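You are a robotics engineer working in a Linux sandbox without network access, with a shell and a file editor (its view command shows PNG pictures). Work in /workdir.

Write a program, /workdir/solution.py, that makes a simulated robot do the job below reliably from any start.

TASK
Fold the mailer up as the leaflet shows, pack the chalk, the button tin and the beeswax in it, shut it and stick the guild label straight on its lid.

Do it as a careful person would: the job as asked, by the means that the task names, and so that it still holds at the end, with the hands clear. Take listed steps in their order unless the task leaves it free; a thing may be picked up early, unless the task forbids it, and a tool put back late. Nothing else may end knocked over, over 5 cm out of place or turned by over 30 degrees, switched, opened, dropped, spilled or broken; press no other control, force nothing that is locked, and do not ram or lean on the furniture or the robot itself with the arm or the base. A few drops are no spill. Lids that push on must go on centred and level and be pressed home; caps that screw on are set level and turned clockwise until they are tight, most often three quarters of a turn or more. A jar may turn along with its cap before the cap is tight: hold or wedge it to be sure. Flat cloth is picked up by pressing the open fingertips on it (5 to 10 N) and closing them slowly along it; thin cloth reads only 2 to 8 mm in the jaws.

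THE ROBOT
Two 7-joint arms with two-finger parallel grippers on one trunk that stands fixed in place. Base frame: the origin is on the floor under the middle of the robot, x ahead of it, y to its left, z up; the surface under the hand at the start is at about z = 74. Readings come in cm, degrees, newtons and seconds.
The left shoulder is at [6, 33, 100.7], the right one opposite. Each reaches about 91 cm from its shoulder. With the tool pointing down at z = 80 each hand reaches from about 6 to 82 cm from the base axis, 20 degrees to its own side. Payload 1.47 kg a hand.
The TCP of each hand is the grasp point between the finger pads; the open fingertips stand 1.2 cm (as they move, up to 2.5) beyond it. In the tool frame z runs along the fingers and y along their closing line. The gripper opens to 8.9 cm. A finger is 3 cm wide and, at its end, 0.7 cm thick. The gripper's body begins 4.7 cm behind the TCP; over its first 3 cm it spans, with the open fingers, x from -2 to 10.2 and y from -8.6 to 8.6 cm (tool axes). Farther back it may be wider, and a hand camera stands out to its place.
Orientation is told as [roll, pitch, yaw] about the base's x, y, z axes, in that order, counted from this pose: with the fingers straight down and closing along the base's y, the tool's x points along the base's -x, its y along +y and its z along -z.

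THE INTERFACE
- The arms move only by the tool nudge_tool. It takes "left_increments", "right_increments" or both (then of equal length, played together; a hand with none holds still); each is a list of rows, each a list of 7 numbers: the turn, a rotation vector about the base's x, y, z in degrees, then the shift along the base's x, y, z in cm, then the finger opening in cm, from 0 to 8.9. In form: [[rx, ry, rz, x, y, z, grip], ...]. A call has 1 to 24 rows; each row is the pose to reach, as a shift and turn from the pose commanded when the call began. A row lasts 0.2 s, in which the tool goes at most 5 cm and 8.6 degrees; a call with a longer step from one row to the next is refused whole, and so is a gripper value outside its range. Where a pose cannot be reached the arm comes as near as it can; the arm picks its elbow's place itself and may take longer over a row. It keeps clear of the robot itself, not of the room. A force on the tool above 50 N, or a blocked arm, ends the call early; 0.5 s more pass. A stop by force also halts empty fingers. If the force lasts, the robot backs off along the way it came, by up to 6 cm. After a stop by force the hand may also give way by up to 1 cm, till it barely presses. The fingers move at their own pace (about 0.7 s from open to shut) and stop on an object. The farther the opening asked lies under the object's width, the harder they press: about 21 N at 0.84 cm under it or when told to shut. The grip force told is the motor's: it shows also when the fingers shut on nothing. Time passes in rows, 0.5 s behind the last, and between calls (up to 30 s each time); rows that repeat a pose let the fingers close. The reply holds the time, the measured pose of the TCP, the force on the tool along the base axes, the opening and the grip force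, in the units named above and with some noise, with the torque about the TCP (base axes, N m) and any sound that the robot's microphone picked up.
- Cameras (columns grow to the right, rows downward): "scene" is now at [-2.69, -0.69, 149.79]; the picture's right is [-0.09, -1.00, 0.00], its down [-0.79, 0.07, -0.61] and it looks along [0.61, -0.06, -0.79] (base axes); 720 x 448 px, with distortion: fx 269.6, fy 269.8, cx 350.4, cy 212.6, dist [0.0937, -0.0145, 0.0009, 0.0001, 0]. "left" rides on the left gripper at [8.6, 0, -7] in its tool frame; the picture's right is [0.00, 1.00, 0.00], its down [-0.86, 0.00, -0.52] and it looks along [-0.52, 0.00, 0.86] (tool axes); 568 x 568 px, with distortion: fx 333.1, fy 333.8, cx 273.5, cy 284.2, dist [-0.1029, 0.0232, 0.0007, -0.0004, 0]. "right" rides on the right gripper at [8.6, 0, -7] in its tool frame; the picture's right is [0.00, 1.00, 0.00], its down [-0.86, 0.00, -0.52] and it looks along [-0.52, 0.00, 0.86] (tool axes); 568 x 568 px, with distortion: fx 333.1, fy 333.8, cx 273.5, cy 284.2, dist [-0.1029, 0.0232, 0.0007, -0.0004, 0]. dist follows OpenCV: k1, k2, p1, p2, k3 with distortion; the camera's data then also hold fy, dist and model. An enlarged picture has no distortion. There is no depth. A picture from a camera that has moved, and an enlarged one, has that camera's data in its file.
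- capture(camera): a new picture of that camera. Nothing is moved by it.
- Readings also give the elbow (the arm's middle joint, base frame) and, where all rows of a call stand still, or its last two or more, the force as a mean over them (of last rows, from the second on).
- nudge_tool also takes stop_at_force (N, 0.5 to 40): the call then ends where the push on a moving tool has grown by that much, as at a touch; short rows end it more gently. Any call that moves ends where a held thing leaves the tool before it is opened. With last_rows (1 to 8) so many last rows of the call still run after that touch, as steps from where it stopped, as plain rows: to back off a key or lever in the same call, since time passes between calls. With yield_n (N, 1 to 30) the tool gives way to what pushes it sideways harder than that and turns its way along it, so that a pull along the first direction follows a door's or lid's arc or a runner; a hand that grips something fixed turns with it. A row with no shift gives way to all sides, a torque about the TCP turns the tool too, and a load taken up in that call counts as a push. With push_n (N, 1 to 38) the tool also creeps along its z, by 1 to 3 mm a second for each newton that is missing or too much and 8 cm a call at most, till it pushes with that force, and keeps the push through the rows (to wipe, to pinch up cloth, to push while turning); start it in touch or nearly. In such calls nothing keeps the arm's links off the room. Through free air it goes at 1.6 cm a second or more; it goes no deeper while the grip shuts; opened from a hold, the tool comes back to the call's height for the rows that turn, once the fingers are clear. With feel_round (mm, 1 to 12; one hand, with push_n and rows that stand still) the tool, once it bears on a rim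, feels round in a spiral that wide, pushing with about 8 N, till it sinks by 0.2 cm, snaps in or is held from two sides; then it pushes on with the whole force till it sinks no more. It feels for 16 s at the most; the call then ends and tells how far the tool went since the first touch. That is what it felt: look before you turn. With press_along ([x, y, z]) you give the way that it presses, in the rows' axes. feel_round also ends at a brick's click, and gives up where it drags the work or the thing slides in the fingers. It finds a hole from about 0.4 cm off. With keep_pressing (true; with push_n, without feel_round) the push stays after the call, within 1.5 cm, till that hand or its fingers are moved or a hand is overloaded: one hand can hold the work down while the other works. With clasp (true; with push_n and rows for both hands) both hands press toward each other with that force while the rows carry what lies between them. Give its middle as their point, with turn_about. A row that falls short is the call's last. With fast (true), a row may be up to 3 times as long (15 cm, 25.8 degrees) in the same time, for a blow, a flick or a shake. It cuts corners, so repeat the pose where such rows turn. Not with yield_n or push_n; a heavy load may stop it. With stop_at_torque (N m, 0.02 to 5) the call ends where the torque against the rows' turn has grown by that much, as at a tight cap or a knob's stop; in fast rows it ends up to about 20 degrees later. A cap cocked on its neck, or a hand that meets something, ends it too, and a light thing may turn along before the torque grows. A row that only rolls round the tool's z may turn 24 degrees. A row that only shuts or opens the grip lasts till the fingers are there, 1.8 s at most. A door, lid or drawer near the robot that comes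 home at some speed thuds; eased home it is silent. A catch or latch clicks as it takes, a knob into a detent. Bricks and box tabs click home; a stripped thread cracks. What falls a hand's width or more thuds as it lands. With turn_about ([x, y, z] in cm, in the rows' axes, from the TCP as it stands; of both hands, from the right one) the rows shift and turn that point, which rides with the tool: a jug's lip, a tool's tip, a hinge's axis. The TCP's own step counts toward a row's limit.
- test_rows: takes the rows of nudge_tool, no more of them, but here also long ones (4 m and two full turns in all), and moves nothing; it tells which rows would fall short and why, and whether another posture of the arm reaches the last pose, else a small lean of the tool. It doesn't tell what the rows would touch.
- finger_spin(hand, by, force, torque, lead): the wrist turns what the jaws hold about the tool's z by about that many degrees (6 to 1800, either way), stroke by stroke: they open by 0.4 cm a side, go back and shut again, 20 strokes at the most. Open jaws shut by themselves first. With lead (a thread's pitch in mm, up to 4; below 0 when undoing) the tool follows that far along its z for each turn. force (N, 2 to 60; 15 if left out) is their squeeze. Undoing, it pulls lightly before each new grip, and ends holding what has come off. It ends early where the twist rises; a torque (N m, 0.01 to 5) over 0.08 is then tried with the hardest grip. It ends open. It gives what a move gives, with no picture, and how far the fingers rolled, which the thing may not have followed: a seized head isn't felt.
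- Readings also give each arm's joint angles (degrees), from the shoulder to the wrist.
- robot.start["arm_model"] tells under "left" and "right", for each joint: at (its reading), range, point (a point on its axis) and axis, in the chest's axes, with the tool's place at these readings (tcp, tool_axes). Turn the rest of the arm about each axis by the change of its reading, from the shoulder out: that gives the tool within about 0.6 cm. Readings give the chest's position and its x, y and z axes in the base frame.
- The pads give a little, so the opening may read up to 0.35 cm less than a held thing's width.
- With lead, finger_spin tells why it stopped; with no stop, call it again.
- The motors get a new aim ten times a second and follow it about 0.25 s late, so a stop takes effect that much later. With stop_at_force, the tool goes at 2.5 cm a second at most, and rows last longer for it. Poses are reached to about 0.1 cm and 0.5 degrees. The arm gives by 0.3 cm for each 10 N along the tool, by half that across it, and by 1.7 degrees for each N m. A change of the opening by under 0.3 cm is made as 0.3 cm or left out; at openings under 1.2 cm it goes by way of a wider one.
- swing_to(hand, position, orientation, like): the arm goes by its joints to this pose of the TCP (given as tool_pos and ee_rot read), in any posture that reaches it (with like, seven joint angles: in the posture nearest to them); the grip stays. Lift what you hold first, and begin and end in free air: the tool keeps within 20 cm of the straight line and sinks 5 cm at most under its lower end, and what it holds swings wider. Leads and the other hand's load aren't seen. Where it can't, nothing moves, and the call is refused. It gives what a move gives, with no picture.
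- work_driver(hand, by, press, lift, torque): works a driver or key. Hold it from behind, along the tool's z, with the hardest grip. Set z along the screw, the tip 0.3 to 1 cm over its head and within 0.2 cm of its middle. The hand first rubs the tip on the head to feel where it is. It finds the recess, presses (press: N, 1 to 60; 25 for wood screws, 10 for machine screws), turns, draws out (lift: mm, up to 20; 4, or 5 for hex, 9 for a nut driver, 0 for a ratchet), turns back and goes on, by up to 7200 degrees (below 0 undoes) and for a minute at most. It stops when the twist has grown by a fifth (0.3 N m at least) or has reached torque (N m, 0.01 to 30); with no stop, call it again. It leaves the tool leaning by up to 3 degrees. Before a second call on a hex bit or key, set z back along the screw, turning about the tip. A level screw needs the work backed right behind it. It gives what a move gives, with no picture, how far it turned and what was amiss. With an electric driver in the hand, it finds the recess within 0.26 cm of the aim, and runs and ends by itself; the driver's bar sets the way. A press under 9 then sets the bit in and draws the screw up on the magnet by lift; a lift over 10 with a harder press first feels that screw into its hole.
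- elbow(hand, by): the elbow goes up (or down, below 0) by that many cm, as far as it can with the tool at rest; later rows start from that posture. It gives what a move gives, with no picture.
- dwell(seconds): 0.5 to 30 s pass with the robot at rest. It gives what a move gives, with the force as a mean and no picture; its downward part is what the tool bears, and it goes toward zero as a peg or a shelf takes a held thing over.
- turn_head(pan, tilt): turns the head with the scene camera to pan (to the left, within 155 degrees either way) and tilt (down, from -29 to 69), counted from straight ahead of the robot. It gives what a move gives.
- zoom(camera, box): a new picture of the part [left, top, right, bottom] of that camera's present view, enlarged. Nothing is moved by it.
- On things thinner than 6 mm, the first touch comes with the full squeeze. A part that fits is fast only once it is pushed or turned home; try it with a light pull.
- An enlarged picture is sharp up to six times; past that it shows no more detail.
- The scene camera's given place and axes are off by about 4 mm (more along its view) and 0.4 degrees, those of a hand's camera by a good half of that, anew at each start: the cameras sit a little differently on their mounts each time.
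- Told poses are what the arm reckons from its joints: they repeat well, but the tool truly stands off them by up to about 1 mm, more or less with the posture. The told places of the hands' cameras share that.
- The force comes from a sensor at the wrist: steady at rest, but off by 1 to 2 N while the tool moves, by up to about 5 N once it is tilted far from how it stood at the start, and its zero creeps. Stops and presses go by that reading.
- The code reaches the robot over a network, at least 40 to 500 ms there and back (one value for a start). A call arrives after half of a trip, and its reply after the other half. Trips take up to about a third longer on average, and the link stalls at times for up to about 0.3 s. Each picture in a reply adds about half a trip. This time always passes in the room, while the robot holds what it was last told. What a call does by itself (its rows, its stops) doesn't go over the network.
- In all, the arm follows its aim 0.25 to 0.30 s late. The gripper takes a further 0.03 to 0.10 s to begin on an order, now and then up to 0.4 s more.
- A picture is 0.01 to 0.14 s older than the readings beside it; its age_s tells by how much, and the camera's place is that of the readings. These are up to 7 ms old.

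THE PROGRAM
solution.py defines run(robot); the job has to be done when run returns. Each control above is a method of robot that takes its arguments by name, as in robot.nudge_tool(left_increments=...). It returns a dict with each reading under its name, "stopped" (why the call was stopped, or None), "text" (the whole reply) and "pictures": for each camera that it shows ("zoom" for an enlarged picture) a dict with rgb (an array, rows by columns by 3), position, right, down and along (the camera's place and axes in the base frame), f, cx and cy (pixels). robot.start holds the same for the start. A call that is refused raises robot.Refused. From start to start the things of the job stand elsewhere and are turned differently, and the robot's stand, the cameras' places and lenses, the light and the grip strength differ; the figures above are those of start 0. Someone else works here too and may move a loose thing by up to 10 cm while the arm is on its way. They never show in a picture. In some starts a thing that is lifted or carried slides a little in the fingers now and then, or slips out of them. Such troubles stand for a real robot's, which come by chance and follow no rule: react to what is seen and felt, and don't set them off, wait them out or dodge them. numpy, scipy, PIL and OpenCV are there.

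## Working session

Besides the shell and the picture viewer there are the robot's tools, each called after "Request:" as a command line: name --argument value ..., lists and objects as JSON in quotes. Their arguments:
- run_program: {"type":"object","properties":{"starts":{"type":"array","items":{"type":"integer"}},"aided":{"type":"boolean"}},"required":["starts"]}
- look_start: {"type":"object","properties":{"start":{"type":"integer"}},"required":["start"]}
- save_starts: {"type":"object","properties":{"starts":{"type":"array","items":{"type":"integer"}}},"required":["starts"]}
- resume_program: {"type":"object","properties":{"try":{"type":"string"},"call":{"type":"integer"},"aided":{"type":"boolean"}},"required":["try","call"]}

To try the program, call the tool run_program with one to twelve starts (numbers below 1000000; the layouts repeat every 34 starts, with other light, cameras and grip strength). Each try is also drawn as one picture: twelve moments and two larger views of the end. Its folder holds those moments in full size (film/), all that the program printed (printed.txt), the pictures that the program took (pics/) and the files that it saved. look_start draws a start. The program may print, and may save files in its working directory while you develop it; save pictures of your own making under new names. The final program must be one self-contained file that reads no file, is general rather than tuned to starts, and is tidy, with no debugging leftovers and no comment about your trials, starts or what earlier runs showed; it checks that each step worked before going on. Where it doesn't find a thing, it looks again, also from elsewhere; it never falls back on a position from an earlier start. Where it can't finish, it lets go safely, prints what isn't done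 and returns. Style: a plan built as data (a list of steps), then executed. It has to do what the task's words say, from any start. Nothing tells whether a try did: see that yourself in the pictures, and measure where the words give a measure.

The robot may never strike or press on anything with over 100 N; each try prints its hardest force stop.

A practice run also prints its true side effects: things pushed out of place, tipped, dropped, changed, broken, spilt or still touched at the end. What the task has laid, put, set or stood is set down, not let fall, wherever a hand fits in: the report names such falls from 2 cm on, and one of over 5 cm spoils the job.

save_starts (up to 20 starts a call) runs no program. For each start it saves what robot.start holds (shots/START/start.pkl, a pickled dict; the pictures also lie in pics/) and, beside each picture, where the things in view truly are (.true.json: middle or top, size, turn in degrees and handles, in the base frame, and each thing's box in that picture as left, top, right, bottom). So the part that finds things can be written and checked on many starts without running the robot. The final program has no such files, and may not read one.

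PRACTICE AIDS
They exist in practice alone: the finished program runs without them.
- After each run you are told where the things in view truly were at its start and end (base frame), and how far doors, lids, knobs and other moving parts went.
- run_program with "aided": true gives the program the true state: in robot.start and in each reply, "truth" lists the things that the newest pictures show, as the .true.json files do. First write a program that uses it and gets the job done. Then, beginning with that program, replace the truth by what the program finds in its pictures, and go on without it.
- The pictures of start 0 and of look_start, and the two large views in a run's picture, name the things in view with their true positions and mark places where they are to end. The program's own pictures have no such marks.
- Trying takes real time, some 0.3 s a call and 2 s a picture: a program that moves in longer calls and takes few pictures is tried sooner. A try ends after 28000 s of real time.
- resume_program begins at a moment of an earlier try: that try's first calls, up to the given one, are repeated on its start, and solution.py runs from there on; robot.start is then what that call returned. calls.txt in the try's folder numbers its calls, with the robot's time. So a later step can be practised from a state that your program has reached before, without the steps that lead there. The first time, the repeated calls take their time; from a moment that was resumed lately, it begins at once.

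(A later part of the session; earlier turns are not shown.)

Request:
run_program --starts '[103,105,114,118,119,120,121,122,123,124,125,126]' --aided true

```text
start 103: the program ran to its end; ended at 681 s after 412 calls; force stops 0; side effects: none; picture: runs/076_start103/film.png
truly, at the start (base frame, cm): mailer middle [56.4, -10.1, 74.1], turned -126.0 degrees; chalk middle [74.9, 15.7, 74.8], turned 89.0 degrees; mailer inside top [56.8, -10.4, 74.3], turned -126.0 degrees; button tin middle [56.9, 22.8, 74.8], turned -39.0 degrees; beeswax middle [81.5, 10.7, 74.8], turned -165.0 degrees; guild label middle [56.8, -37.8, 81.6], turned -94.0 degrees; mailer right front ear middle [43.3, -14.6, 74.1], turned to -0.0 degrees (shut 90.0, open 0.0); mailer right outer wall middle [49.2, -20.2, 74.1], turned to -0.0 degrees (shut 90.0, open 0.0); mailer right wall top middle [47.2, -23.0, 74.1], turned to -0.0 degrees (shut 90.0, open 0.0); mailer right inner wall middle [45.3, -25.7, 74.1], turned to -0.0 degrees (shut 90.0, open 0.0); mailer front wall middle [49.8, -5.4, 74.1], turned to 0.0 degrees (shut 90.0, open 0.0); mailer right back ear middle [56.4, -24.0, 74.1], turned to 0.0 degrees (shut 90.0, open 0.0); mailer left front ear middle [56.4, 3.7, 74.1], turned to -0.0 degrees (shut 90.0, open 0.0); mailer back wall middle [63.1, -14.9, 74.1], turned to -0.0 degrees (shut 90.0, open 0.0); mailer right lid wing middle [63.6, -28.1, 74.1], turned to 0.0 degrees (shut 90.0, open 0.0); label feeder middle [62.1, -38.2, 77.7], turned -94.0 degrees
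truly, at the end (base frame, cm): mailer middle [48.7, 0.9, 74.1], turned -89.0 degrees; guild label middle [48.8, 0.1, 80.2], turned -90.0 degrees; label feeder middle [62.0, -38.2, 77.7], turned -94.0 degrees; mailer left wall top middle [48.4, 9.9, 80.2], turned to 93.1 degrees (shut 90.0, open 0.0)
truly, parts that move: mailer right front ear turns from 90 (shut) to 0 (open) degrees: -0 at the start, -27.9 to 143.9 on the way, 89.4 at the end; mailer right outer wall turns from 90 (shut) to 0 (open) degrees: -0 at the start, -0.1 to 90.4 on the way, 89.5 at the end; mailer right wall top turns from 90 (shut) to 0 (open) degrees: -0 at the start, -0 to 93.8 on the way, 90.7 at the end; mailer right inner wall turns from 90 (shut) to 0 (open) degrees: -0 at the start, -0 to 122.8 on the way, 88.6 at the end; mailer front wall turns from 90 (shut) to 0 (open) degrees: 0 at the start, 0 to 146.6 on the way, 89.2 at the end; mailer right back ear turns from 90 (shut) to 0 (open) degrees: 0 at the start, -19.9 to 140.7 on the way, 89.5 at the end; mailer left front ear turns from 90 (shut) to 0 (open) degrees: -0 at the start, -27.9 to 152.5 on the way, 89.4 at the end; mailer back wall turns from 90 (shut) to 0 (open) degrees: -0 at the start, -0 to 145.5 on the way, 91.2 at the end
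done; call 409

start 105: the program ran to its end; ended at 717 s after 424 calls; force stops 0; side effects: none; picture: runs/076_start105/film.png
truly, at the start (base frame, cm): mailer middle [54.0, -1.5, 74.1], turned -83.0 degrees; chalk middle [51.3, 28.7, 74.8], turned 144.0 degrees; mailer inside top [54.4, -1.5, 74.3], turned -83.0 degrees; button tin middle [70.1, 24.1, 74.8], turned 91.0 degrees; beeswax middle [74.5, 16.7, 74.8], turned 115.0 degrees; guild label middle [64.5, -30.7, 81.6], turned -118.0 degrees; mailer right front ear middle [47.5, -13.7, 74.1], turned to -0.0 degrees (shut 90.0, open 0.0); mailer front wall middle [45.9, -2.5, 74.1], turned to 0.0 degrees (shut 90.0, open 0.0); mailer right outer wall middle [55.6, -13.8, 74.1], turned to -0.0 degrees (shut 90.0, open 0.0); mailer right wall top middle [56.0, -17.2, 74.1], turned to -0.0 degrees (shut 90.0, open 0.0); mailer right inner wall middle [56.4, -20.5, 74.1], turned to -0.0 degrees (shut 90.0, open 0.0); mailer left inner wall middle [51.7, 17.4, 74.1], turned to -0.0 degrees (shut 90.0, open 0.0); mailer left wall top middle [52.1, 14.1, 74.1], turned to -0.0 degrees (shut 90.0, open 0.0); mailer left front ear middle [44.6, 8.6, 74.1], turned to -0.0 degrees (shut 90.0, open 0.0); mailer right back ear middle [63.5, -11.7, 74.1], turned to 0.0 degrees (shut 90.0, open 0.0); mailer left outer wall middle [52.5, 10.8, 74.1], turned to -0.0 degrees (shut 90.0, open 0.0)
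truly, at the end (base frame, cm): mailer middle [46.1, 1.2, 74.1], turned -90.0 degrees; guild label middle [45.7, 0.2, 80.2], turned -90.0 degrees; mailer left wall top middle [46.1, 10.2, 80.2], turned to 92.7 degrees (shut 90.0, open 0.0); mailer left front ear middle [43.2, 10.2, 77.1], turned to 89.4 degrees (shut 90.0, open 0.0)
truly, parts that move: mailer right front ear turns from 90 (shut) to 0 (open) degrees: -0 at the start, -24.7 to 142.5 on the way, 89.4 at the end; mailer front wall turns from 90 (shut) to 0 (open) degrees: 0 at the start, 0 to 145.5 on the way, 89.2 at the end; mailer right outer wall turns from 90 (shut) to 0 (open) degrees: -0 at the start, -0.1 to 90.4 on the way, 89.5 at the end; mailer right wall top turns from 90 (shut) to 0 (open) degrees: -0 at the start, -0 to 93.9 on the way, 91 at the end; mailer right inner wall turns from 90 (shut) to 0 (open) degrees: -0 at the start, -0 to 121.2 on the way, 88.3 at the end; mailer left inner wall turns from 90 (shut) to 0 (open) degrees: -0 at the start, -0 to 109.2 on the way, 86.6 at the end; mailer left wall top turns from 90 (shut) to 0 (open) degrees: -0 at the start, -0 to 99 on the way, 92.7 at the end; mailer left front ear turns from 90 (shut) to 0 (open) degrees: -0 at the start, -24.7 to 154.5 on the way, 89.4 at the end
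done; call 424

start 114: the program ran to its end; ended at 900 s after 468 calls; force stops 0; side effects: none; picture: runs/076_start114/film.png
truly, at the start (base frame, cm): mailer middle [56.9, -1.2, 74.1], turned -97.0 degrees; chalk middle [78.1, 15.3, 74.8], turned 148.0 degrees; mailer inside top [57.3, -1.2, 74.3], turned -97.0 degrees; button tin middle [74.0, 23.1, 74.8], turned 103.0 degrees; beeswax middle [56.1, 33.0, 74.8], turned 159.0 degrees; guild label middle [60.8, -34.6, 81.6], turned -83.0 degrees; mailer left inner wall middle [59.1, 17.8, 74.1], turned to -0.0 degrees (shut 90.0, open 0.0); mailer left front ear middle [50.2, 11.0, 74.1], turned to -0.0 degrees (shut 90.0, open 0.0); mailer left wall top middle [58.8, 14.5, 74.1], turned to -0.0 degrees (shut 90.0, open 0.0); mailer left outer wall middle [58.4, 11.2, 74.1], turned to -0.0 degrees (shut 90.0, open 0.0); mailer right front ear middle [47.6, -11.4, 74.1], turned to -0.0 degrees (shut 90.0, open 0.0); mailer front wall middle [48.8, -0.2, 74.1], turned to 0.0 degrees (shut 90.0, open 0.0); mailer right outer wall middle [55.5, -13.5, 74.1], turned to -0.0 degrees (shut 90.0, open 0.0); mailer right wall top middle [55.1, -16.8, 74.1], turned to -0.0 degrees (shut 90.0, open 0.0); mailer left back ear middle [66.2, 9.1, 74.1], turned to 0.0 degrees (shut 90.0, open 0.0); mailer right inner wall middle [54.7, -20.1, 74.1], turned to -0.0 degrees (shut 90.0, open 0.0)
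truly, at the end (base frame, cm): mailer middle [47.7, 2.1, 74.1], turned -87.0 degrees; guild label middle [47.7, 1.4, 80.2], turned -87.0 degrees; mailer left wall top middle [47.2, 11.1, 80.2], turned to 92.8 degrees (shut 90.0, open 0.0); label feeder middle [66.0, -34.0, 77.7], turned -83.0 degrees; mailer left front ear middle [44.2, 10.9, 77.1], turned to 89.4 degrees (shut 90.0, open 0.0); mailer left outer wall middle [47.2, 11.4, 77.2], turned to 89.6 degrees (shut 90.0, open 0.0)
truly, parts that move: mailer left inner wall turns from 90 (shut) to 0 (open) degrees: -0 at the start, -0 to 109.1 on the way, 86.5 at the end; mailer left front ear turns from 90 (shut) to 0 (open) degrees: -0 at the start, -27.9 to 157.3 on the way, 89.4 at the end; mailer left wall top turns from 90 (shut) to 0 (open) degrees: -0 at the start, -0 to 99 on the way, 92.8 at the end; mailer left outer wall turns from 90 (shut) to 0 (open) degrees: -0 at the start, -0 to 90.4 on the way, 89.6 at the end; mailer right front ear turns from 90 (shut) to 0 (open) degrees: -0 at the start, -27.9 to 142.8 on the way, 89.4 at the end; mailer front wall turns from 90 (shut) to 0 (open) degrees: 0 at the start, 0 to 147 on the way, 89.2 at the end; mailer right outer wall turns from 90 (shut) to 0 (open) degrees: -0 at the start, -0.2 to 90.4 on the way, 89.5 at the end; mailer right wall top turns from 90 (shut) to 0 (open) degrees: -0 at the start, -0 to 93.9 on the way, 91.4 at the end
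Trouble on trying to roll the right wall in and lock it: the lid has slid in the jaws
Trouble on trying to pack the beeswax: the beeswax could not be taken
done; call 466

start 118: the program ran to its end; ended at 621 s after 374 calls; force stops 0; side effects: none; picture: runs/076_start118/film.png
truly, at the start (base frame, cm): mailer middle [59.7, 9.7, 74.1], turned -156.0 degrees; chalk middle [65.2, 35.1, 74.8], turned 61.0 degrees; mailer inside top [59.9, 9.3, 74.3], turned -156.0 degrees; button tin middle [56.9, 31.9, 74.8], turned -175.0 degrees; beeswax middle [77.2, 31.5, 74.8], turned -33.0 degrees; guild label middle [61.3, -35.5, 81.6], turned -95.0 degrees; mailer right lid wing middle [56.9, -9.4, 74.1], turned to 0.0 degrees (shut 90.0, open 0.0); mailer right back ear middle [52.8, -2.3, 74.1], turned to 0.0 degrees (shut 90.0, open 0.0); mailer right inner wall middle [42.4, 1.8, 74.1], turned to -0.0 degrees (shut 90.0, open 0.0); mailer right wall top middle [45.4, 3.2, 74.1], turned to -0.0 degrees (shut 90.0, open 0.0); mailer right outer wall middle [48.4, 4.6, 74.1], turned to -0.0 degrees (shut 90.0, open 0.0); mailer lid middle [66.4, -5.1, 74.1], turned to -0.0 degrees (shut 90.0, open 0.0); mailer right front ear middle [46.2, 12.4, 74.1], turned to -0.0 degrees (shut 90.0, open 0.0); mailer front wall middle [56.4, 17.1, 74.1], turned to 0.0 degrees (shut 90.0, open 0.0); mailer back wall middle [63.1, 2.2, 74.1], turned to -0.0 degrees (shut 90.0, open 0.0); mailer tuck flap middle [69.6, -12.1, 74.1], turned to -0.0 degrees (shut 90.0, open 0.0)
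truly, at the end (base frame, cm): mailer middle [45.8, 1.5, 74.1], turned -93.0 degrees; guild label middle [45.4, 0.6, 80.2], turned -94.0 degrees; mailer left wall top middle [46.2, 10.5, 80.2], turned to 92.9 degrees (shut 90.0, open 0.0); label feeder middle [66.5, -36.1, 77.7], turned -95.0 degrees; mailer left front ear middle [43.3, 10.6, 77.1], turned to 89.4 degrees (shut 90.0, open 0.0); mailer left outer wall middle [46.2, 10.8, 77.2], turned to 89.6 degrees (shut 90.0, open 0.0)
truly, parts that move: mailer right lid wing turns from 90 (shut) to 0 (open) degrees: 0 at the start, 0 to 160.2 on the way, 90 at the end; mailer right back ear turns from 90 (shut) to 0 (open) degrees: 0 at the start, -18.6 to 137.6 on the way, 89.5 at the end; mailer right inner wall turns from 90 (shut) to 0 (open) degrees: -0 at the start, -0 to 119.1 on the way, 88.9 at the end; mailer right wall top turns from 90 (shut) to 0 (open) degrees: -0 at the start, -0 to 93.9 on the way, 90.4 at the end; mailer right outer wall turns from 90 (shut) to 0 (open) degrees: -0 at the start, -0.2 to 90.4 on the way, 89.5 at the end; mailer lid turns from 90 (shut) to 0 (open) degrees: -0 at the start, -1.4 to 91.5 on the way, 91.5 at the end; mailer right front ear turns from 90 (shut) to 0 (open) degrees: -0 at the start, -27.9 to 143.6 on the way, 89.4 at the end; mailer front wall turns from 90 (shut) to 0 (open) degrees: 0 at the start, 0 to 147 on the way, 89.2 at the end
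done; call 371

start 119: the program ran to its end; ended at 749 s after 412 calls; force stops 0; side effects: none; picture: runs/076_start119/film.png
truly, at the start (base frame, cm): mailer middle [57.2, 5.5, 74.1], turned -83.0 degrees; chalk middle [68.2, 36.6, 74.8], turned 54.0 degrees; mailer inside top [57.6, 5.5, 74.3], turned -83.0 degrees; button tin middle [67.0, 26.6, 74.8], turned -62.0 degrees; beeswax middle [83.4, 26.9, 74.8], turned -179.0 degrees; guild label middle [55.3, -38.9, 81.6], turned -55.0 degrees; mailer right front ear middle [50.7, -6.7, 74.1], turned to -0.0 degrees (shut 90.0, open 0.0); mailer front wall middle [49.1, 4.4, 74.1], turned to 0.0 degrees (shut 90.0, open 0.0); mailer left front ear middle [47.8, 15.6, 74.1], turned to -0.0 degrees (shut 90.0, open 0.0); mailer left inner wall middle [54.8, 24.4, 74.1], turned to -0.0 degrees (shut 90.0, open 0.0); mailer right outer wall middle [58.8, -6.8, 74.1], turned to -0.0 degrees (shut 90.0, open 0.0); mailer left wall top middle [55.2, 21.1, 74.1], turned to -0.0 degrees (shut 90.0, open 0.0); mailer right wall top middle [59.3, -10.2, 74.1], turned to -0.0 degrees (shut 90.0, open 0.0); mailer right inner wall middle [59.7, -13.5, 74.1], turned to -0.0 degrees (shut 90.0, open 0.0); mailer left outer wall middle [55.6, 17.8, 74.1], turned to -0.0 degrees (shut 90.0, open 0.0); mailer right back ear middle [66.7, -4.7, 74.1], turned to 0.0 degrees (shut 90.0, open 0.0)
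truly, at the end (base frame, cm): mailer middle [45.9, 2.8, 74.1], turned -91.0 degrees; guild label middle [45.5, 2.1, 80.2], turned -91.0 degrees; label feeder middle [59.6, -35.8, 77.7], turned -56.0 degrees; mailer left wall top middle [46.0, 11.8, 80.2], turned to 93.0 degrees (shut 90.0, open 0.0); mailer left front ear middle [43.1, 11.8, 77.1], turned to 89.4 degrees (shut 90.0, open 0.0); mailer left outer wall middle [46.0, 12.1, 77.2], turned to 89.6 degrees (shut 90.0, open 0.0); mailer left inner wall middle [46.0, 11.4, 77.2], turned to 86.3 degrees (shut 90.0, open 0.0); mailer left lid wing middle [46.1, 11.0, 77.8], turned to 89.8 degrees (shut 90.0, open 0.0)
truly, parts that move: mailer right front ear turns from 90 (shut) to 0 (open) degrees: -0 at the start, -27.5 to 144.5 on the way, 89.4 at the end; mailer front wall turns from 90 (shut) to 0 (open) degrees: 0 at the start, 0 to 146.4 on the way, 89.2 at the end; mailer left front ear turns from 90 (shut) to 0 (open) degrees: -0 at the start, -27.5 to 153.7 on the way, 89.4 at the end; mailer left inner wall turns from 90 (shut) to 0 (open) degrees: -0 at the start, -0 to 109.8 on the way, 86.3 at the end; mailer right outer wall turns from 90 (shut) to 0 (open) degrees: -0 at the start, -0.1 to 90.4 on the way, 89.5 at the end; mailer left wall top turns from 90 (shut) to 0 (open) degrees: -0 at the start, -0 to 98.9 on the way, 93 at the end; mailer right wall top turns from 90 (shut) to 0 (open) degrees: -0 at the start, -0 to 93.8 on the way, 90.9 at the end; mailer right inner wall turns from 90 (shut) to 0 (open) degrees: -0 at the start, -0 to 118.3 on the way, 88.4 at the end
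done; call 412

start 120: the program ran to its end; ended at 796 s after 437 calls; force stops 0; side effects: none; picture: runs/076_start120/film.png
truly, at the start (base frame, cm): mailer middle [70.6, -10.2, 74.1], turned 99.0 degrees; chalk middle [58.7, 31.0, 74.8], turned 11.0 degrees; mailer inside top [70.2, -10.3, 74.3], turned 99.0 degrees; button tin middle [77.4, 23.6, 74.8], turned -171.0 degrees; beeswax middle [65.9, 22.3, 74.8], turned 141.0 degrees; guild label middle [58.2, -39.4, 81.6], turned -98.0 degrees; mailer left lid wing middle [56.2, -23.2, 74.1], turned to 0.0 degrees (shut 90.0, open 0.0); mailer tuck flap middle [47.0, -14.1, 74.1], turned to -0.0 degrees (shut 90.0, open 0.0); mailer lid middle [54.5, -12.9, 74.1], turned to -0.0 degrees (shut 90.0, open 0.0); mailer left back ear middle [64.4, -22.6, 74.1], turned to 0.0 degrees (shut 90.0, open 0.0); label feeder middle [63.5, -40.1, 77.7], turned -98.0 degrees; mailer back wall middle [62.5, -11.6, 74.1], turned to -0.0 degrees (shut 90.0, open 0.0); mailer right lid wing middle [52.8, -2.6, 74.1], turned to 0.0 degrees (shut 90.0, open 0.0); mailer left outer wall middle [72.6, -22.5, 74.1], turned to -0.0 degrees (shut 90.0, open 0.0); mailer right back ear middle [60.8, -0.4, 74.1], turned to 0.0 degrees (shut 90.0, open 0.0); mailer left wall top middle [73.1, -25.8, 74.1], turned to -0.0 degrees (shut 90.0, open 0.0)
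truly, at the end (base frame, cm): mailer middle [48.6, 0.8, 74.1], turned -89.0 degrees; guild label middle [48.5, 0.0, 80.2], turned -90.0 degrees; label feeder middle [63.5, -40.1, 77.7], turned -98.0 degrees; mailer left wall top middle [48.5, 9.8, 80.2], turned to 93.0 degrees (shut 90.0, open 0.0)
truly, parts that move: mailer left lid wing turns from 90 (shut) to 0 (open) degrees: 0 at the start, 0 to 161.7 on the way, 91.2 at the end; mailer tuck flap turns from 90 (shut) to 0 (open) degrees: -0 at the start, -0 to 115.7 on the way, 88.1 at the end; mailer lid turns from 90 (shut) to 0 (open) degrees: -0 at the start, -1.4 to 91.5 on the way, 91.5 at the end; mailer left back ear turns from 90 (shut) to 0 (open) degrees: 0 at the start, -20 to 149.1 on the way, 89.5 at the end; mailer back wall turns from 90 (shut) to 0 (open) degrees: -0 at the start, -0 to 145.5 on the way, 91.2 at the end; mailer right lid wing turns from 90 (shut) to 0 (open) degrees: 0 at the start, 0 to 160.7 on the way, 90.5 at the end; mailer left outer wall turns from 90 (shut) to 0 (open) degrees: -0 at the start, -0 to 90.4 on the way, 89.6 at the end; mailer right back ear turns from 90 (shut) to 0 (open) degrees: 0 at the start, -20 to 137.7 on the way, 89.5 at the end
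done; call 434

start 121: the program ran to its end; ended at 838 s after 409 calls; force stops 0; side effects: none; picture: runs/076_start121/film.png
truly, at the start (base frame, cm): mailer middle [54.1, -11.5, 74.1], turned -127.0 degrees; chalk middle [58.0, 26.5, 74.8], turned 59.0 degrees; mailer inside top [54.4, -11.8, 74.3], turned -127.0 degrees; button tin middle [53.9, 37.6, 74.8], turned -87.0 degrees; beeswax middle [50.2, 8.8, 74.8], turned -74.0 degrees; guild label middle [71.6, -40.0, 81.6], turned -88.0 degrees; mailer left front ear middle [54.4, 2.3, 74.1], turned to -0.0 degrees (shut 90.0, open 0.0); mailer right wall top middle [44.6, -24.1, 74.1], turned to -0.0 degrees (shut 90.0, open 0.0); mailer right front ear middle [40.9, -15.7, 74.1], turned to -0.0 degrees (shut 90.0, open 0.0); mailer right outer wall middle [46.6, -21.4, 74.1], turned to -0.0 degrees (shut 90.0, open 0.0); mailer right inner wall middle [42.6, -26.8, 74.1], turned to -0.0 degrees (shut 90.0, open 0.0); mailer left inner wall middle [65.6, 3.7, 74.1], turned to -0.0 degrees (shut 90.0, open 0.0); mailer right back ear middle [53.8, -25.4, 74.1], turned to 0.0 degrees (shut 90.0, open 0.0); mailer left wall top middle [63.6, 1.1, 74.1], turned to -0.0 degrees (shut 90.0, open 0.0); mailer front wall middle [47.6, -6.6, 74.1], turned to 0.0 degrees (shut 90.0, open 0.0); mailer left outer wall middle [61.6, -1.6, 74.1], turned to -0.0 degrees (shut 90.0, open 0.0)
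truly, at the end (base frame, cm): mailer middle [46.0, 0.5, 74.1], turned -83.0 degrees; guild label middle [46.2, -0.5, 80.2], turned -83.0 degrees; mailer left wall top middle [44.9, 9.4, 80.2], turned to 92.9 degrees (shut 90.0, open 0.0)
truly, parts that move: mailer left front ear turns from 90 (shut) to 0 (open) degrees: -0 at the start, -27.9 to 154.2 on the way, 89.4 at the end; mailer right wall top turns from 90 (shut) to 0 (open) degrees: -0 at the start, -0 to 94 on the way, 91.3 at the end; mailer right front ear turns from 90 (shut) to 0 (open) degrees: -0 at the start, -27.9 to 139.8 on the way, 89.4 at the end; mailer right outer wall turns from 90 (shut) to 0 (open) degrees: -0 at the start, -0.1 to 90.4 on the way, 89.5 at the end; mailer right inner wall turns from 90 (shut) to 0 (open) degrees: -0 at the start, -0 to 117 on the way, 88 at the end; mailer left inner wall turns from 90 (shut) to 0 (open) degrees: -0 at the start, -0 to 109.5 on the way, 86.4 at the end; mailer right back ear turns from 90 (shut) to 0 (open) degrees: 0 at the start, -24.6 to 139.3 on the way, 89.5 at the end; mailer left wall top turns from 90 (shut) to 0 (open) degrees: -0 at the start, -0 to 99 on the way, 92.9 at the end
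done; call 409

start 122: the program ran to its end; ended at 735 s after 426 calls; force stops 0; side effects: none; picture: runs/076_start122/film.png
truly, at the start (base frame, cm): mailer middle [54.7, -9.4, 74.1], turned -122.0 degrees; chalk middle [77.3, 13.5, 74.8], turned -66.0 degrees; mailer inside top [55.1, -9.6, 74.3], turned -122.0 degrees; button tin middle [54.5, 22.4, 74.8], turned 90.0 degrees; beeswax middle [64.1, 15.7, 74.8], turned 41.0 degrees; guild label middle [53.4, -43.4, 81.6], turned -87.0 degrees; mailer right wall top middle [46.3, -22.8, 74.1], turned to -0.0 degrees (shut 90.0, open 0.0); mailer right inner wall middle [44.5, -25.5, 74.1], turned to -0.0 degrees (shut 90.0, open 0.0); mailer right outer wall middle [48.1, -19.9, 74.1], turned to -0.0 degrees (shut 90.0, open 0.0); mailer right back ear middle [55.5, -23.2, 74.1], turned to 0.0 degrees (shut 90.0, open 0.0); mailer right front ear middle [41.9, -14.6, 74.1], turned to -0.0 degrees (shut 90.0, open 0.0); mailer right lid wing middle [62.8, -27.0, 74.1], turned to 0.0 degrees (shut 90.0, open 0.0); label feeder middle [58.6, -43.1, 77.7], turned -87.0 degrees; mailer back wall middle [61.7, -13.8, 74.1], turned to -0.0 degrees (shut 90.0, open 0.0); mailer front wall middle [47.8, -5.0, 74.1], turned to 0.0 degrees (shut 90.0, open 0.0); mailer left front ear middle [54.0, 4.4, 74.1], turned to -0.0 degrees (shut 90.0, open 0.0)
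truly, at the end (base frame, cm): mailer middle [45.8, 0.2, 74.1], turned -81.0 degrees; guild label middle [46.0, -0.9, 80.2], turned -80.0 degrees; label feeder middle [58.7, -43.1, 77.7], turned -87.0 degrees; mailer left wall top middle [44.5, 9.1, 80.2], turned to 92.9 degrees (shut 90.0, open 0.0); mailer right wall top middle [47.1, -8.7, 80.2], turned to 91.1 degrees (shut 90.0, open 0.0)
truly, parts that move: mailer right wall top turns from 90 (shut) to 0 (open) degrees: -0 at the start, -0 to 93.7 on the way, 91.1 at the end; mailer right inner wall turns from 90 (shut) to 0 (open) degrees: -0 at the start, -0 to 121 on the way, 88.3 at the end; mailer right outer wall turns from 90 (shut) to 0 (open) degrees: -0 at the start, -0.1 to 90.4 on the way, 89.5 at the end; mailer right back ear turns from 90 (shut) to 0 (open) degrees: 0 at the start, -20.9 to 140.5 on the way, 89.5 at the end; mailer right front ear turns from 90 (shut) to 0 (open) degrees: -0 at the start, -26.9 to 140.4 on the way, 89.4 at the end; mailer right lid wing turns from 90 (shut) to 0 (open) degrees: 0 at the start, 0 to 157.4 on the way, 89 at the end; mailer back wall turns from 90 (shut) to 0 (open) degrees: -0 at the start, -0 to 145.9 on the way, 91.2 at the end; mailer front wall turns from 90 (shut) to 0 (open) degrees: 0 at the start, 0 to 146.2 on the way, 89.2 at the end
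done; call 426

start 123: the program ran to its end; ended at 221 s after 129 calls; force stops 0; side effects: none; picture: runs/076_start123/film.png
truly, at the start (base frame, cm): mailer middle [55.7, 3.9, 74.1], turned -121.0 degrees; chalk middle [79.7, 23.5, 74.8], turned -58.0 degrees; mailer inside top [56.0, 3.7, 74.3], turned -121.0 degrees; button tin middle [50.6, 25.9, 74.8], turned -24.0 degrees; beeswax middle [50.1, 34.4, 74.8], turned -37.0 degrees; guild label middle [60.1, -30.8, 81.6], turned -101.0 degrees; mailer right wall top middle [47.6, -9.6, 74.1], turned to -0.0 degrees (shut 90.0, open 0.0); mailer right inner wall middle [45.9, -12.5, 74.1], turned to -0.0 degrees (shut 90.0, open 0.0); mailer right outer wall middle [49.3, -6.7, 74.1], turned to -0.0 degrees (shut 90.0, open 0.0); mailer right front ear middle [43.0, -1.6, 74.1], turned to -0.0 degrees (shut 90.0, open 0.0); mailer right back ear middle [56.8, -9.9, 74.1], turned to 0.0 degrees (shut 90.0, open 0.0); mailer front wall middle [48.6, 8.1, 74.1], turned to 0.0 degrees (shut 90.0, open 0.0); mailer right lid wing middle [64.3, -13.3, 74.1], turned to 0.0 degrees (shut 90.0, open 0.0); mailer back wall middle [62.7, -0.3, 74.1], turned to -0.0 degrees (shut 90.0, open 0.0); mailer lid middle [69.6, -4.4, 74.1], turned to -0.0 degrees (shut 90.0, open 0.0); label feeder middle [65.3, -31.8, 77.7], turned -101.0 degrees
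truly, at the end (base frame, cm): mailer middle [55.7, 3.9, 74.1], turned -121.0 degrees; chalk middle [79.7, 23.5, 74.8], turned -58.0 degrees; mailer inside top [56.0, 3.7, 74.3], turned -121.0 degrees; button tin middle [60.6, 35.2, 74.8], turned 35.0 degrees; beeswax middle [50.1, 34.4, 74.8], turned -37.0 degrees; guild label middle [60.1, -30.8, 81.6], turned -101.0 degrees; mailer front wall middle [48.6, 8.1, 74.1], turned to 0.0 degrees (shut 90.0, open 0.0); mailer left front ear middle [54.5, 17.7, 74.1], turned to -0.0 degrees (shut 90.0, open 0.0); mailer right front ear middle [43.0, -1.6, 74.1], turned to -0.0 degrees (shut 90.0, open 0.0); mailer left outer wall middle [62.0, 14.6, 74.1], turned to -0.0 degrees (shut 90.0, open 0.0); label feeder middle [65.3, -31.8, 77.7], turned -101.0 degrees; mailer left wall top middle [63.7, 17.5, 74.1], turned to -0.0 degrees (shut 90.0, open 0.0); mailer right outer wall middle [49.3, -6.7, 74.1], turned to -0.0 degrees (shut 90.0, open 0.0)
truly, parts that move: mailer right wall top turns from 90 (shut) to 0 (open) degrees: -0 at the start, -0 to -0 on the way, -0 at the end; mailer right inner wall turns from 90 (shut) to 0 (open) degrees: -0 at the start, -0 to -0 on the way, -0 at the end; mailer right outer wall turns from 90 (shut) to 0 (open) degrees: -0 at the start, -0 to -0 on the way, -0 at the end; mailer right front ear turns from 90 (shut) to 0 (open) degrees: -0 at the start, -0 to -0 on the way, -0 at the end; mailer right back ear turns from 90 (shut) to 0 (open) degrees: 0 at the start, 0 to 0 on the way, 0 at the end; mailer front wall turns from 90 (shut) to 0 (open) degrees: 0 at the start, 0 to 0 on the way, 0 at the end; mailer right lid wing turns from 90 (shut) to 0 (open) degrees: 0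 at the start, 0 to 0 on the way, 0 at the end; mailer back wall turns from 90 (shut) to 0 (open) degrees: -0 at the start, -0 to -0 on the way, -0 at the end
Trouble on trying to bring the flat mailer to the front of the table: the beeswax could not be taken
Trouble on trying to bring the flat mailer to the front of the table: the beeswax could not be taken
Trouble on trying to bring the flat mailer to the front of the table: the beeswax could not be taken
Trouble on trying to bring the flat mailer to the front of the table: the beeswax could not be taken
FAILED at 1 bring the flat mailer to the front of the table call 129

start 124: the program ran to its end; ended at 651 s after 401 calls; force stops 0; side effects: none; picture: runs/076_start124/film.png
truly, at the start (base frame, cm): mailer middle [54.4, 4.9, 74.1], turned -156.0 degrees; chalk middle [51.9, 27.6, 74.8], turned 68.0 degrees; mailer inside top [54.5, 4.6, 74.3], turned -156.0 degrees; button tin middle [74.9, 30.6, 74.8], turned -140.0 degrees; beeswax middle [55.2, 41.3, 74.8], turned -173.0 degrees; guild label middle [57.1, -37.9, 81.6], turned -91.0 degrees; mailer right back ear middle [47.4, -7.0, 74.1], turned to 0.0 degrees (shut 90.0, open 0.0); mailer right lid wing middle [51.5, -14.2, 74.1], turned to 0.0 degrees (shut 90.0, open 0.0); mailer right wall top middle [40.0, -1.6, 74.1], turned to -0.0 degrees (shut 90.0, open 0.0); mailer right outer wall middle [43.1, -0.2, 74.1], turned to -0.0 degrees (shut 90.0, open 0.0); mailer right inner wall middle [37.0, -2.9, 74.1], turned to -0.0 degrees (shut 90.0, open 0.0); mailer back wall middle [57.8, -2.6, 74.1], turned to -0.0 degrees (shut 90.0, open 0.0); mailer lid middle [61.1, -9.9, 74.1], turned to -0.0 degrees (shut 90.0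, open 0.0); mailer right front ear middle [40.8, 7.6, 74.1], turned to -0.0 degrees (shut 90.0, open 0.0); mailer tuck flap middle [64.2, -16.9, 74.1], turned to -0.0 degrees (shut 90.0, open 0.0); mailer front wall middle [51.0, 12.4, 74.1], turned to 0.0 degrees (shut 90.0, open 0.0)
truly, at the end (base frame, cm): mailer middle [45.9, 1.2, 74.1], turned -94.0 degrees; guild label middle [45.6, 0.6, 80.2], turned -96.0 degrees; label feeder middle [62.4, -38.0, 77.7], turned -91.0 degrees; mailer left wall top middle [46.6, 10.2, 80.2], turned to 93.1 degrees (shut 90.0, open 0.0); mailer left front ear middle [43.7, 10.4, 77.1], turned to 89.4 degrees (shut 90.0, open 0.0)
truly, parts that move: mailer right back ear turns from 90 (shut) to 0 (open) degrees: 0 at the start, -19.2 to 137.2 on the way, 89.5 at the end; mailer right lid wing turns from 90 (shut) to 0 (open) degrees: 0 at the start, 0 to 159.1 on the way, 89.5 at the end; mailer right wall top turns from 90 (shut) to 0 (open) degrees: -0 at the start, -0 to 94.6 on the way, 91.2 at the end; mailer right outer wall turns from 90 (shut) to 0 (open) degrees: -0 at the start, -0.1 to 90.5 on the way, 89.5 at the end; mailer right inner wall turns from 90 (shut) to 0 (open) degrees: -0 at the start, -0 to 119.5 on the way, 88.1 at the end; mailer back wall turns from 90 (shut) to 0 (open) degrees: -0 at the start, -0 to 145.2 on the way, 91.2 at the end; mailer lid turns from 90 (shut) to 0 (open) degrees: -0 at the start, -1.4 to 91.5 on the way, 91.5 at the end; mailer right front ear turns from 90 (shut) to 0 (open) degrees: -0 at the start, -27.9 to 144.4 on the way, 89.4 at the end
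done; call 398

start 125: the program ran to its end; ended at 723 s after 412 calls; force stops 0; side effects: none; picture: runs/076_start125/film.png
truly, at the start (base frame, cm): mailer middle [57.3, 6.7, 74.1], turned -105.0 degrees; chalk middle [74.0, 31.1, 74.8], turned 18.0 degrees; mailer inside top [57.7, 6.6, 74.3], turned -105.0 degrees; button tin middle [58.2, 35.7, 74.8], turned 93.0 degrees; beeswax middle [73.8, 22.6, 74.8], turned 108.0 degrees; guild label middle [56.3, -35.8, 81.6], turned -121.0 degrees; mailer right inner wall middle [52.5, -11.7, 74.1], turned to -0.0 degrees (shut 90.0, open 0.0); mailer right wall top middle [53.3, -8.6, 74.1], turned to -0.0 degrees (shut 90.0, open 0.0); mailer right front ear middle [46.7, -2.1, 74.1], turned to -0.0 degrees (shut 90.0, open 0.0); mailer right outer wall middle [54.2, -5.3, 74.1], turned to -0.0 degrees (shut 90.0, open 0.0); mailer right back ear middle [62.3, -6.2, 74.1], turned to 0.0 degrees (shut 90.0, open 0.0); mailer front wall middle [49.4, 8.8, 74.1], turned to 0.0 degrees (shut 90.0, open 0.0); mailer right lid wing middle [70.4, -7.5, 74.1], turned to 0.0 degrees (shut 90.0, open 0.0); label feeder middle [60.8, -38.6, 77.7], turned -121.0 degrees; mailer back wall middle [65.3, 4.6, 74.1], turned to -0.0 degrees (shut 90.0, open 0.0); mailer left front ear middle [52.4, 19.6, 74.1], turned to -0.0 degrees (shut 90.0, open 0.0)
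truly, at the end (base frame, cm): mailer middle [48.5, 0.7, 74.1], turned -93.0 degrees; guild label middle [48.1, -0.1, 80.2], turned -93.0 degrees; label feeder middle [60.8, -38.6, 77.7], turned -121.0 degrees; mailer left wall top middle [49.0, 9.7, 80.2], turned to 92.9 degrees (shut 90.0, open 0.0)
truly, parts that move: mailer right inner wall turns from 90 (shut) to 0 (open) degrees: -0 at the start, -0 to 120.3 on the way, 88.4 at the end; mailer right wall top turns from 90 (shut) to 0 (open) degrees: -0 at the start, -0 to 94.7 on the way, 90.9 at the end; mailer right front ear turns from 90 (shut) to 0 (open) degrees: -0 at the start, -27.9 to 144.8 on the way, 89.4 at the end; mailer right outer wall turns from 90 (shut) to 0 (open) degrees: -0 at the start, -0.1 to 90.4 on the way, 89.5 at the end; mailer right back ear turns from 90 (shut) to 0 (open) degrees: 0 at the start, -19.6 to 138.2 on the way, 89.5 at the end; mailer front wall turns from 90 (shut) to 0 (open) degrees: 0 at the start, 0 to 146.8 on the way, 89.3 at the end; mailer right lid wing turns from 90 (shut) to 0 (open) degrees: 0 at the start, 0 to 163.2 on the way, 92.4 at the end; mailer back wall turns from 90 (shut) to 0 (open) degrees: -0 at the start, -0 to 145.3 on the way, 91.2 at the end
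done; call 409

start 126: the program ran to its end; ended at 200 s after 93 calls; force stops 1, the hardest at 50 N; side effects: none; picture: runs/076_start126/film.png
truly, at the start (base frame, cm): mailer middle [67.9, -4.9, 74.1], turned 132.0 degrees; chalk middle [77.3, 38.8, 74.8], turned 65.0 degrees; mailer inside top [67.6, -5.2, 74.3], turned 132.0 degrees; button tin middle [64.1, 35.8, 74.8], turned -145.0 degrees; beeswax middle [57.4, 22.3, 74.8], turned 171.0 degrees; guild label middle [78.1, -39.1, 81.6], turned -82.0 degrees; mailer tuck flap middle [50.2, -21.0, 74.1], turned to -0.0 degrees (shut 90.0, open 0.0); mailer right lid wing middle [48.8, -8.1, 74.1], turned to 0.0 degrees (shut 90.0, open 0.0); mailer lid middle [55.9, -15.8, 74.1], turned to -0.0 degrees (shut 90.0, open 0.0); mailer right back ear middle [54.4, -2.0, 74.1], turned to 0.0 degrees (shut 90.0, open 0.0); mailer back wall middle [61.8, -10.4, 74.1], turned to -0.0 degrees (shut 90.0, open 0.0); mailer left lid wing middle [62.9, -23.5, 74.1], turned to 0.0 degrees (shut 90.0, open 0.0); mailer left back ear middle [69.5, -18.7, 74.1], turned to 0.0 degrees (shut 90.0, open 0.0); mailer right outer wall middle [59.6, 4.3, 74.1], turned to -0.0 degrees (shut 90.0, open 0.0); mailer right wall top middle [57.3, 6.8, 74.1], turned to -0.0 degrees (shut 90.0, open 0.0); mailer right inner wall middle [55.1, 9.2, 74.1], turned to -0.0 degrees (shut 90.0, open 0.0)
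truly, at the end (base frame, cm): mailer middle [50.1, 1.9, 74.2], turned -89.0 degrees; mailer inside top [50.5, 1.9, 74.3], turned -89.0 degrees; button tin middle [64.1, 35.8, 74.8], turned -145.0 degrees; beeswax middle [54.9, 34.8, 74.8], turned -132.0 degrees; guild label middle [78.1, -39.1, 81.6], turned -82.0 degrees; mailer back wall middle [58.3, 2.0, 74.2], turned to 0.2 degrees (shut 90.0, open 0.0); mailer right back ear middle [58.3, -9.2, 74.2], turned to 0.1 degrees (shut 90.0, open 0.0); mailer right outer wall middle [50.2, -10.5, 74.2], turned to 0.0 degrees (shut 90.0, open 0.0); mailer front wall middle [41.9, 1.9, 74.3], turned to 1.3 degrees (shut 90.0, open 0.0); mailer lid middle [66.4, 2.1, 74.2], turned to 0.1 degrees (shut 90.0, open 0.0); mailer right wall top middle [50.2, -13.8, 74.2], turned to 0.0 degrees (shut 90.0, open 0.0); mailer right lid wing middle [66.5, -8.3, 74.2], turned to 0.1 degrees (shut 90.0, open 0.0); mailer right front ear middle [42.2, -9.4, 74.3], turned to 0.0 degrees (shut 90.0, open 0.0); mailer left back ear middle [58.1, 13.3, 74.2], turned to 0.0 degrees (shut 90.0, open 0.0); mailer left outer wall middle [50.0, 14.3, 74.2], turned to -0.0 degrees (shut 90.0, open 0.0); mailer right inner wall middle [50.3, -17.1, 74.2], turned to 0.0 degrees (shut 90.0, open 0.0)
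truly, parts that move: mailer tuck flap turns from 90 (shut) to 0 (open) degrees: -0 at the start, -0 to -0 on the way, 0 at the end; mailer right lid wing turns from 90 (shut) to 0 (open) degrees: 0 at the start, 0 to 0.1 on the way, 0.1 at the end; mailer lid turns from 90 (shut) to 0 (open) degrees: -0 at the start, -0 to 0.1 on the way, 0.1 at the end; mailer right back ear turns from 90 (shut) to 0 (open) degrees: 0 at the start, 0 to 0.1 on the way, 0.1 at the end; mailer back wall turns from 90 (shut) to 0 (open) degrees: -0 at the start, -0 to 0.2 on the way, 0.2 at the end; mailer left lid wing turns from 90 (shut) to 0 (open) degrees: 0 at the start, 0 to 0 on the way, 0 at the end; mailer left back ear turns from 90 (shut) to 0 (open) degrees: 0 at the start, 0 to 0 on the way, 0 at the end; mailer right outer wall turns from 90 (shut) to 0 (open) degrees: -0 at the start, -0 to 0.1 on the way, 0 at the end
Trouble on trying to fold the front wall up: stopped in row 4 (left hand): the force on the tool passed its limit at 50 N (the readings are from after the stop); the commanded pose is now the measured one
The left hand could not draw back: a pose is out of reach
Trouble on trying to fold the front wall up: a pose is out of reach
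The left hand could not draw back: a pose is out of reach
FAILED at 2 fold the front wall up call 93
```

```bash
cd /workdir; dev/lg 076_start123 1 1 | sed -n 1,50p
```

```text
== 1 bring the flat mailer to the front of the table call 12
13 t22 hands_aside:5 l(-52.00,12.99,13.98) w6.99
14 t26 sw hands_aside:6 l(-33.99,44.04,29.08) w6.99
15 t28 hands_aside:5 r(52.02,-13.02,14.05) w6.99
16 t32 sw hands_aside:6 r(34.01,-44.01,29.11) w6.99
 see mailer: err [-0.1  0.13] 0.6 [55.6  4.03] -120.4 {} misfit 0.3 |
 see button tin: err [-0.15 0.2 ] -0.0
 see beeswax: err [-0.33 0.1 ] 10.0
 see chalk: err [-0.27 0.45] 7.8
18 t39 sw pick_up:9 l(16.39,-15.44,12.45) F(0,-1,0) w6.99
 MOVED button tin [50.6, 25.9, 74.8] -24.0 > [54.9, 24.6, 74.8] -24.0
19 t40 pick_up:10 l(16.44,-15.44,6.47) w6.99
 see button tin: err [-0.15 0.1 ] -0.0
21 t42 pick_up:27 l(16.48,-15.44,12.52) w6.99
22 t43 sw pick_up:9 l(17.68,-9.92,12.49) w6.99
23 t45 pick_up:10 l(17.75,-9.91,6.43) w6.99
 see button tin: err [-0.3  0.05] -0.0
25 t46 pick_up:20 l(17.57,-9.97,3.27) w6.99
26 t48 pick_up:21 l(17.61,-9.99,0.50) w6.99
27 t50 pick_up:22 l(17.75,-9.90,0.17) F(0,0,3) w4.52
 MOVED button tin [56.1, 24.3, 74.9] -24.0 > [60.7, 35.2, 77.8] 38.0
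28 t53 carry:11 l(29.41,-11.42,3.06) w4.52
 MOVED button tin [60.7, 35.2, 77.8] 38.0 > [60.7, 35.2, 75.1] 38.0
29 t54 set_down:4 l(29.42,-11.40,0.43) w4.52
30 t56 set_down:6 l(29.34,-11.42,0.94) F(0,0,1) w6.60
31 t57 set_down:7 l(29.33,-11.44,3.45) w6.60
32 t58 put_aside:22 l(29.36,-11.42,12.46) w6.60
33 t61 sw pick_up:9 l(23.34,-20.29,12.48) w6.60
34 t62 pick_up:10 l(23.41,-20.21,6.48) F(0,0,1) w6.60
 see beeswax: err [-7.1 17.95] -6.5
36 t64 pick_up:27 l(23.37,-20.29,12.45) F(-1,-1,0) w6.60
37 t66 sw pick_up:9 l(35.31,-35.12,12.46) w6.60
38 t67 pick_up:10 l(35.42,-35.10,6.50) w6.60
 see beeswax: err [ 4.8 15.2] 28.0
40 t70 pick_up:27 l(35.47,-35.16,12.51) w6.60
41 t71 sw pick_up:9 l(39.03,-23.41,12.47) w6.60
42 t72 pick_up:10 l(39.05,-23.46,6.46) F(0,1,1) w6.60
 see beeswax: err [17.6 17.5] -23.0
44 t74 pick_up:27 l(39.05,-23.50,12.50) F(-1,0,0) w6.60
45 t76 sw pick_up:9 l(47.58,-13.63,12.52) w6.60
46 t77 pick_up:10 l(47.50,-13.62,6.44) w6.60
 see beeswax: err [3.8 4.8] -25.2
48 t79 pick_up:27 l(47.47,-13.64,12.40) w6.60
 !! TROUBLE the beeswax could not be taken
49 t80 let_go:8 l(47.43,-13.69,13.04) w8.61
50 t82 let_go:9 l(46.97,-14.56,20.01) w8.61
51 t82 let_go:10 l(46.96,-14.55,19.99) w8.61
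52 t83 let_go:11 l(46.96,-14.55,19.99) w8.61
 !! TROUBLE the beeswax could not be taken
53 t84 hands_aside:5 l(46.96,-14.55,19.99) w8.61
```

```bash
cd /workdir; dev/lg 076_start126 1 2 | tail -62
```

```text
45 t103 hands_aside:5 r(-16.42,6.82,13.99) w0.00
46 t107 sw hands_aside:6 r(27.82,44.00,28.52) w0.00
 see mailer: err [0.1 0. ] -0.2 [61.3 -0.1] -179.2 {} misfit 0.4 |
 see button tin: err [-0.1  0.08] 0.0
 see beeswax: err [0.  0.23] 9.0
 see chalk: err [0.  0.15] 1.4
48 t114 sw slide_mailer:25 l(17.15,-7.51,13.66) w0.00
49 t119 sw slide_mailer:25 r(17.14,7.51,13.01) w0.00
50 t120 slide_mailer:26 l(17.12,-7.55,3.41) w0.00 r(17.09,7.57,2.99) w0.00
 see mailer: err [-0.  -0.05] -0.3 [61.2 -0.15] -179.3 {} misfit 0.3 |
52 t122 slide_mailer:30 l(17.11,-7.55,1.98) F(-1,0,0) w0.00 r(17.12,7.55,1.57) w0.00
53 t125 slide_mailer:31 l(15.66,-6.09,0.46) F(2,-2,3) w0.00 r(15.63,6.13,0.02) F(2,3,6) w0.00
 MOVED mailer [61.2, -0.1, 74.2] -179.0 > [52.6, 1.7, 74.2] -115.0
54 t130 slide_mailer:32 l(-9.11,-19.13,0.00) F(3,-1,6) w0.00 r(9.55,14.55,0.03) F(4,0,7) w0.00
55 t133 slide_mailer:32 l(-15.17,-18.23,0.01) F(3,-3,7) w0.00 r(3.54,13.47,0.03) F(3,2,7) w0.00
56 t135 slide_mailer:33 l(-16.07,-18.74,12.91) w0.00 r(2.70,14.17,12.84) w0.00
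57 t136 hands_aside:5 l(16.41,-6.89,14.02) w0.00
58 t142 sw hands_aside:6 l(42.03,-17.80,28.59) w0.00
59 t143 hands_aside:5 r(16.39,6.88,13.99) w0.00
60 t145 sw hands_aside:6 r(46.03,-17.86,28.54) w0.00
 see mailer: err [-0.02 -0.02] -0.1 [52.78 2.08] -94.1 {} misfit 0.5 |
 see button tin: err [-0.1  0.08] 0.0
 see beeswax: err [-0.05 0.1 ] 0.0
 see chalk: err [0.  0.15] 1.4
62 t151 sw slide_mailer:25 l(17.11,7.56,12.80) w0.00
63 t154 sw slide_mailer:25 r(17.05,7.55,12.77) w0.00
64 t156 slide_mailer:26 l(17.07,7.55,2.85) w0.00 r(17.14,7.54,2.83) F(-1,0,0) w0.00
 see mailer: err [-0.07 -0.1 ] 0.1 [52.72 2. ] -93.9 {} misfit 0.5 |
66 t158 slide_mailer:30 l(17.11,7.53,1.33) w0.00 r(17.05,7.55,1.33) w0.00
67 t160 slide_mailer:31 l(15.65,6.17,-0.02) F(2,1,4) w0.00 r(15.62,6.11,0.02) F(3,2,4) w0.00
 MOVED mailer [52.8, 2.1, 74.2] -94.0 > [48.9, 2.0, 74.1] -90.0
68 t162 slide_mailer:32 l(15.74,1.11,0.01) F(1,3,4) w0.00 r(15.32,3.20,0.03) F(0,3,4) w0.00
69 t164 slide_mailer:33 l(16.59,1.78,12.87) w0.00 r(16.11,4.03,12.85) w0.00
 see mailer: err [-0.15 -0.05] 0.0 [48.75 1.95] -90.0 {} misfit 0.6 |
 see mailer: err [ 0.18 -0.03] -0.1 [49.08 1.97] -90.1 {} misfit 0.5 |
== 2 fold the front wall up call 71
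 see mailer: err [ 0.23 -0.03] -0.1 [49.13 1.97] -90.1 {} misfit 0.5 |
73 t169 sw fold_front_wall:22 l(8.96,1.96,12.97) F(0,1,0) w0.00
74 t170 fold_front_wall:22 l(8.98,1.98,13.00) F(0,1,0) w4.00
75 t172 sw fold_front_wall:22 r(12.00,-13.04,13.01) w0.00
76 t174 fold_front_wall:23 l(-3.02,1.46,1.17) F(1,1,2) w4.00 r(7.98,-12.99,8.03) w0.00
77 t176 fold_front_wall:24 l(-3.10,1.45,1.07) F(6,-7,26) w4.20
78 t178 fold_front_wall:25 r(3.95,-12.05,-3.40) w0.00
79 t180 fold_front_wall:26 r(4.03,-10.99,-3.48) w0.00 >> stopped in row 4 (left hand): the force on the tool passed its limit at 50 N (the readings are from after the stop); the commanded pose is n
 !! TROUBLE stopped in row 4 (left hand): the force on the tool passed its limit at 50 N (the readings are from
80 t181 let_go:8 l(-3.16,1.72,1.33) w6.00
81 t183 let_go:9 l(-3.09,4.15,4.91) F(-1,1,0) w6.00 >> left hand out of reach, approached as far as the arm can: row 3 (row 3: the arm is stretched; short by 1.0 cm and 0.0 degrees)
 !! TROUBLE stopped in row 4 (left hand): the force on the tool passed its limit at 50 N (the readings are from
82 t184 let_go:8 r(4.03,-10.95,-3.55) w2.01
83 t186 let_go:9 r(4.07,-14.21,2.66) w2.01
84 t187 let_go:10 r(4.07,-14.25,13.96) w2.01
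85 t190 let_go:11 r(26.04,-14.19,13.96) w2.01 J4!4
 see mailer: err [ 0.3 -0. ] -0.5 [50.4 1.9] -89.5 {} misfit 0.5 |
87 t192 hands_aside:5 l(-2.97,2.60,8.91) F(0,1,0) w6.00 >> left hand out of reach, approached as far as the arm can: row 2 (row 2: the arm is stretched; short by 2.1 cm and 0.0 degrees)
 !! TROUBLE a pose is out of reach
88 t193 let_go:8 l(-2.95,2.89,9.32) F(0,1,0) w8.01
89 t194 let_go:9 l(-2.87,2.90,9.53) w8.01 >> left hand out of reach, approached as far as the arm can: row 1 (row 1: the arm is stretched; short by 1.6 cm and 0.0 degrees)
 !! TROUBLE a pose is out of reach
90 t196 let_go:8 r(25.78,-15.74,14.09) w4.00 J4!4
91 t197 let_go:9 r(25.76,-19.05,20.34) w4.00
92 t198 let_go:10 r(25.75,-19.01,20.30) w4.00
93 t200 let_go:11 r(25.75,-19.01,20.31) w4.00
```

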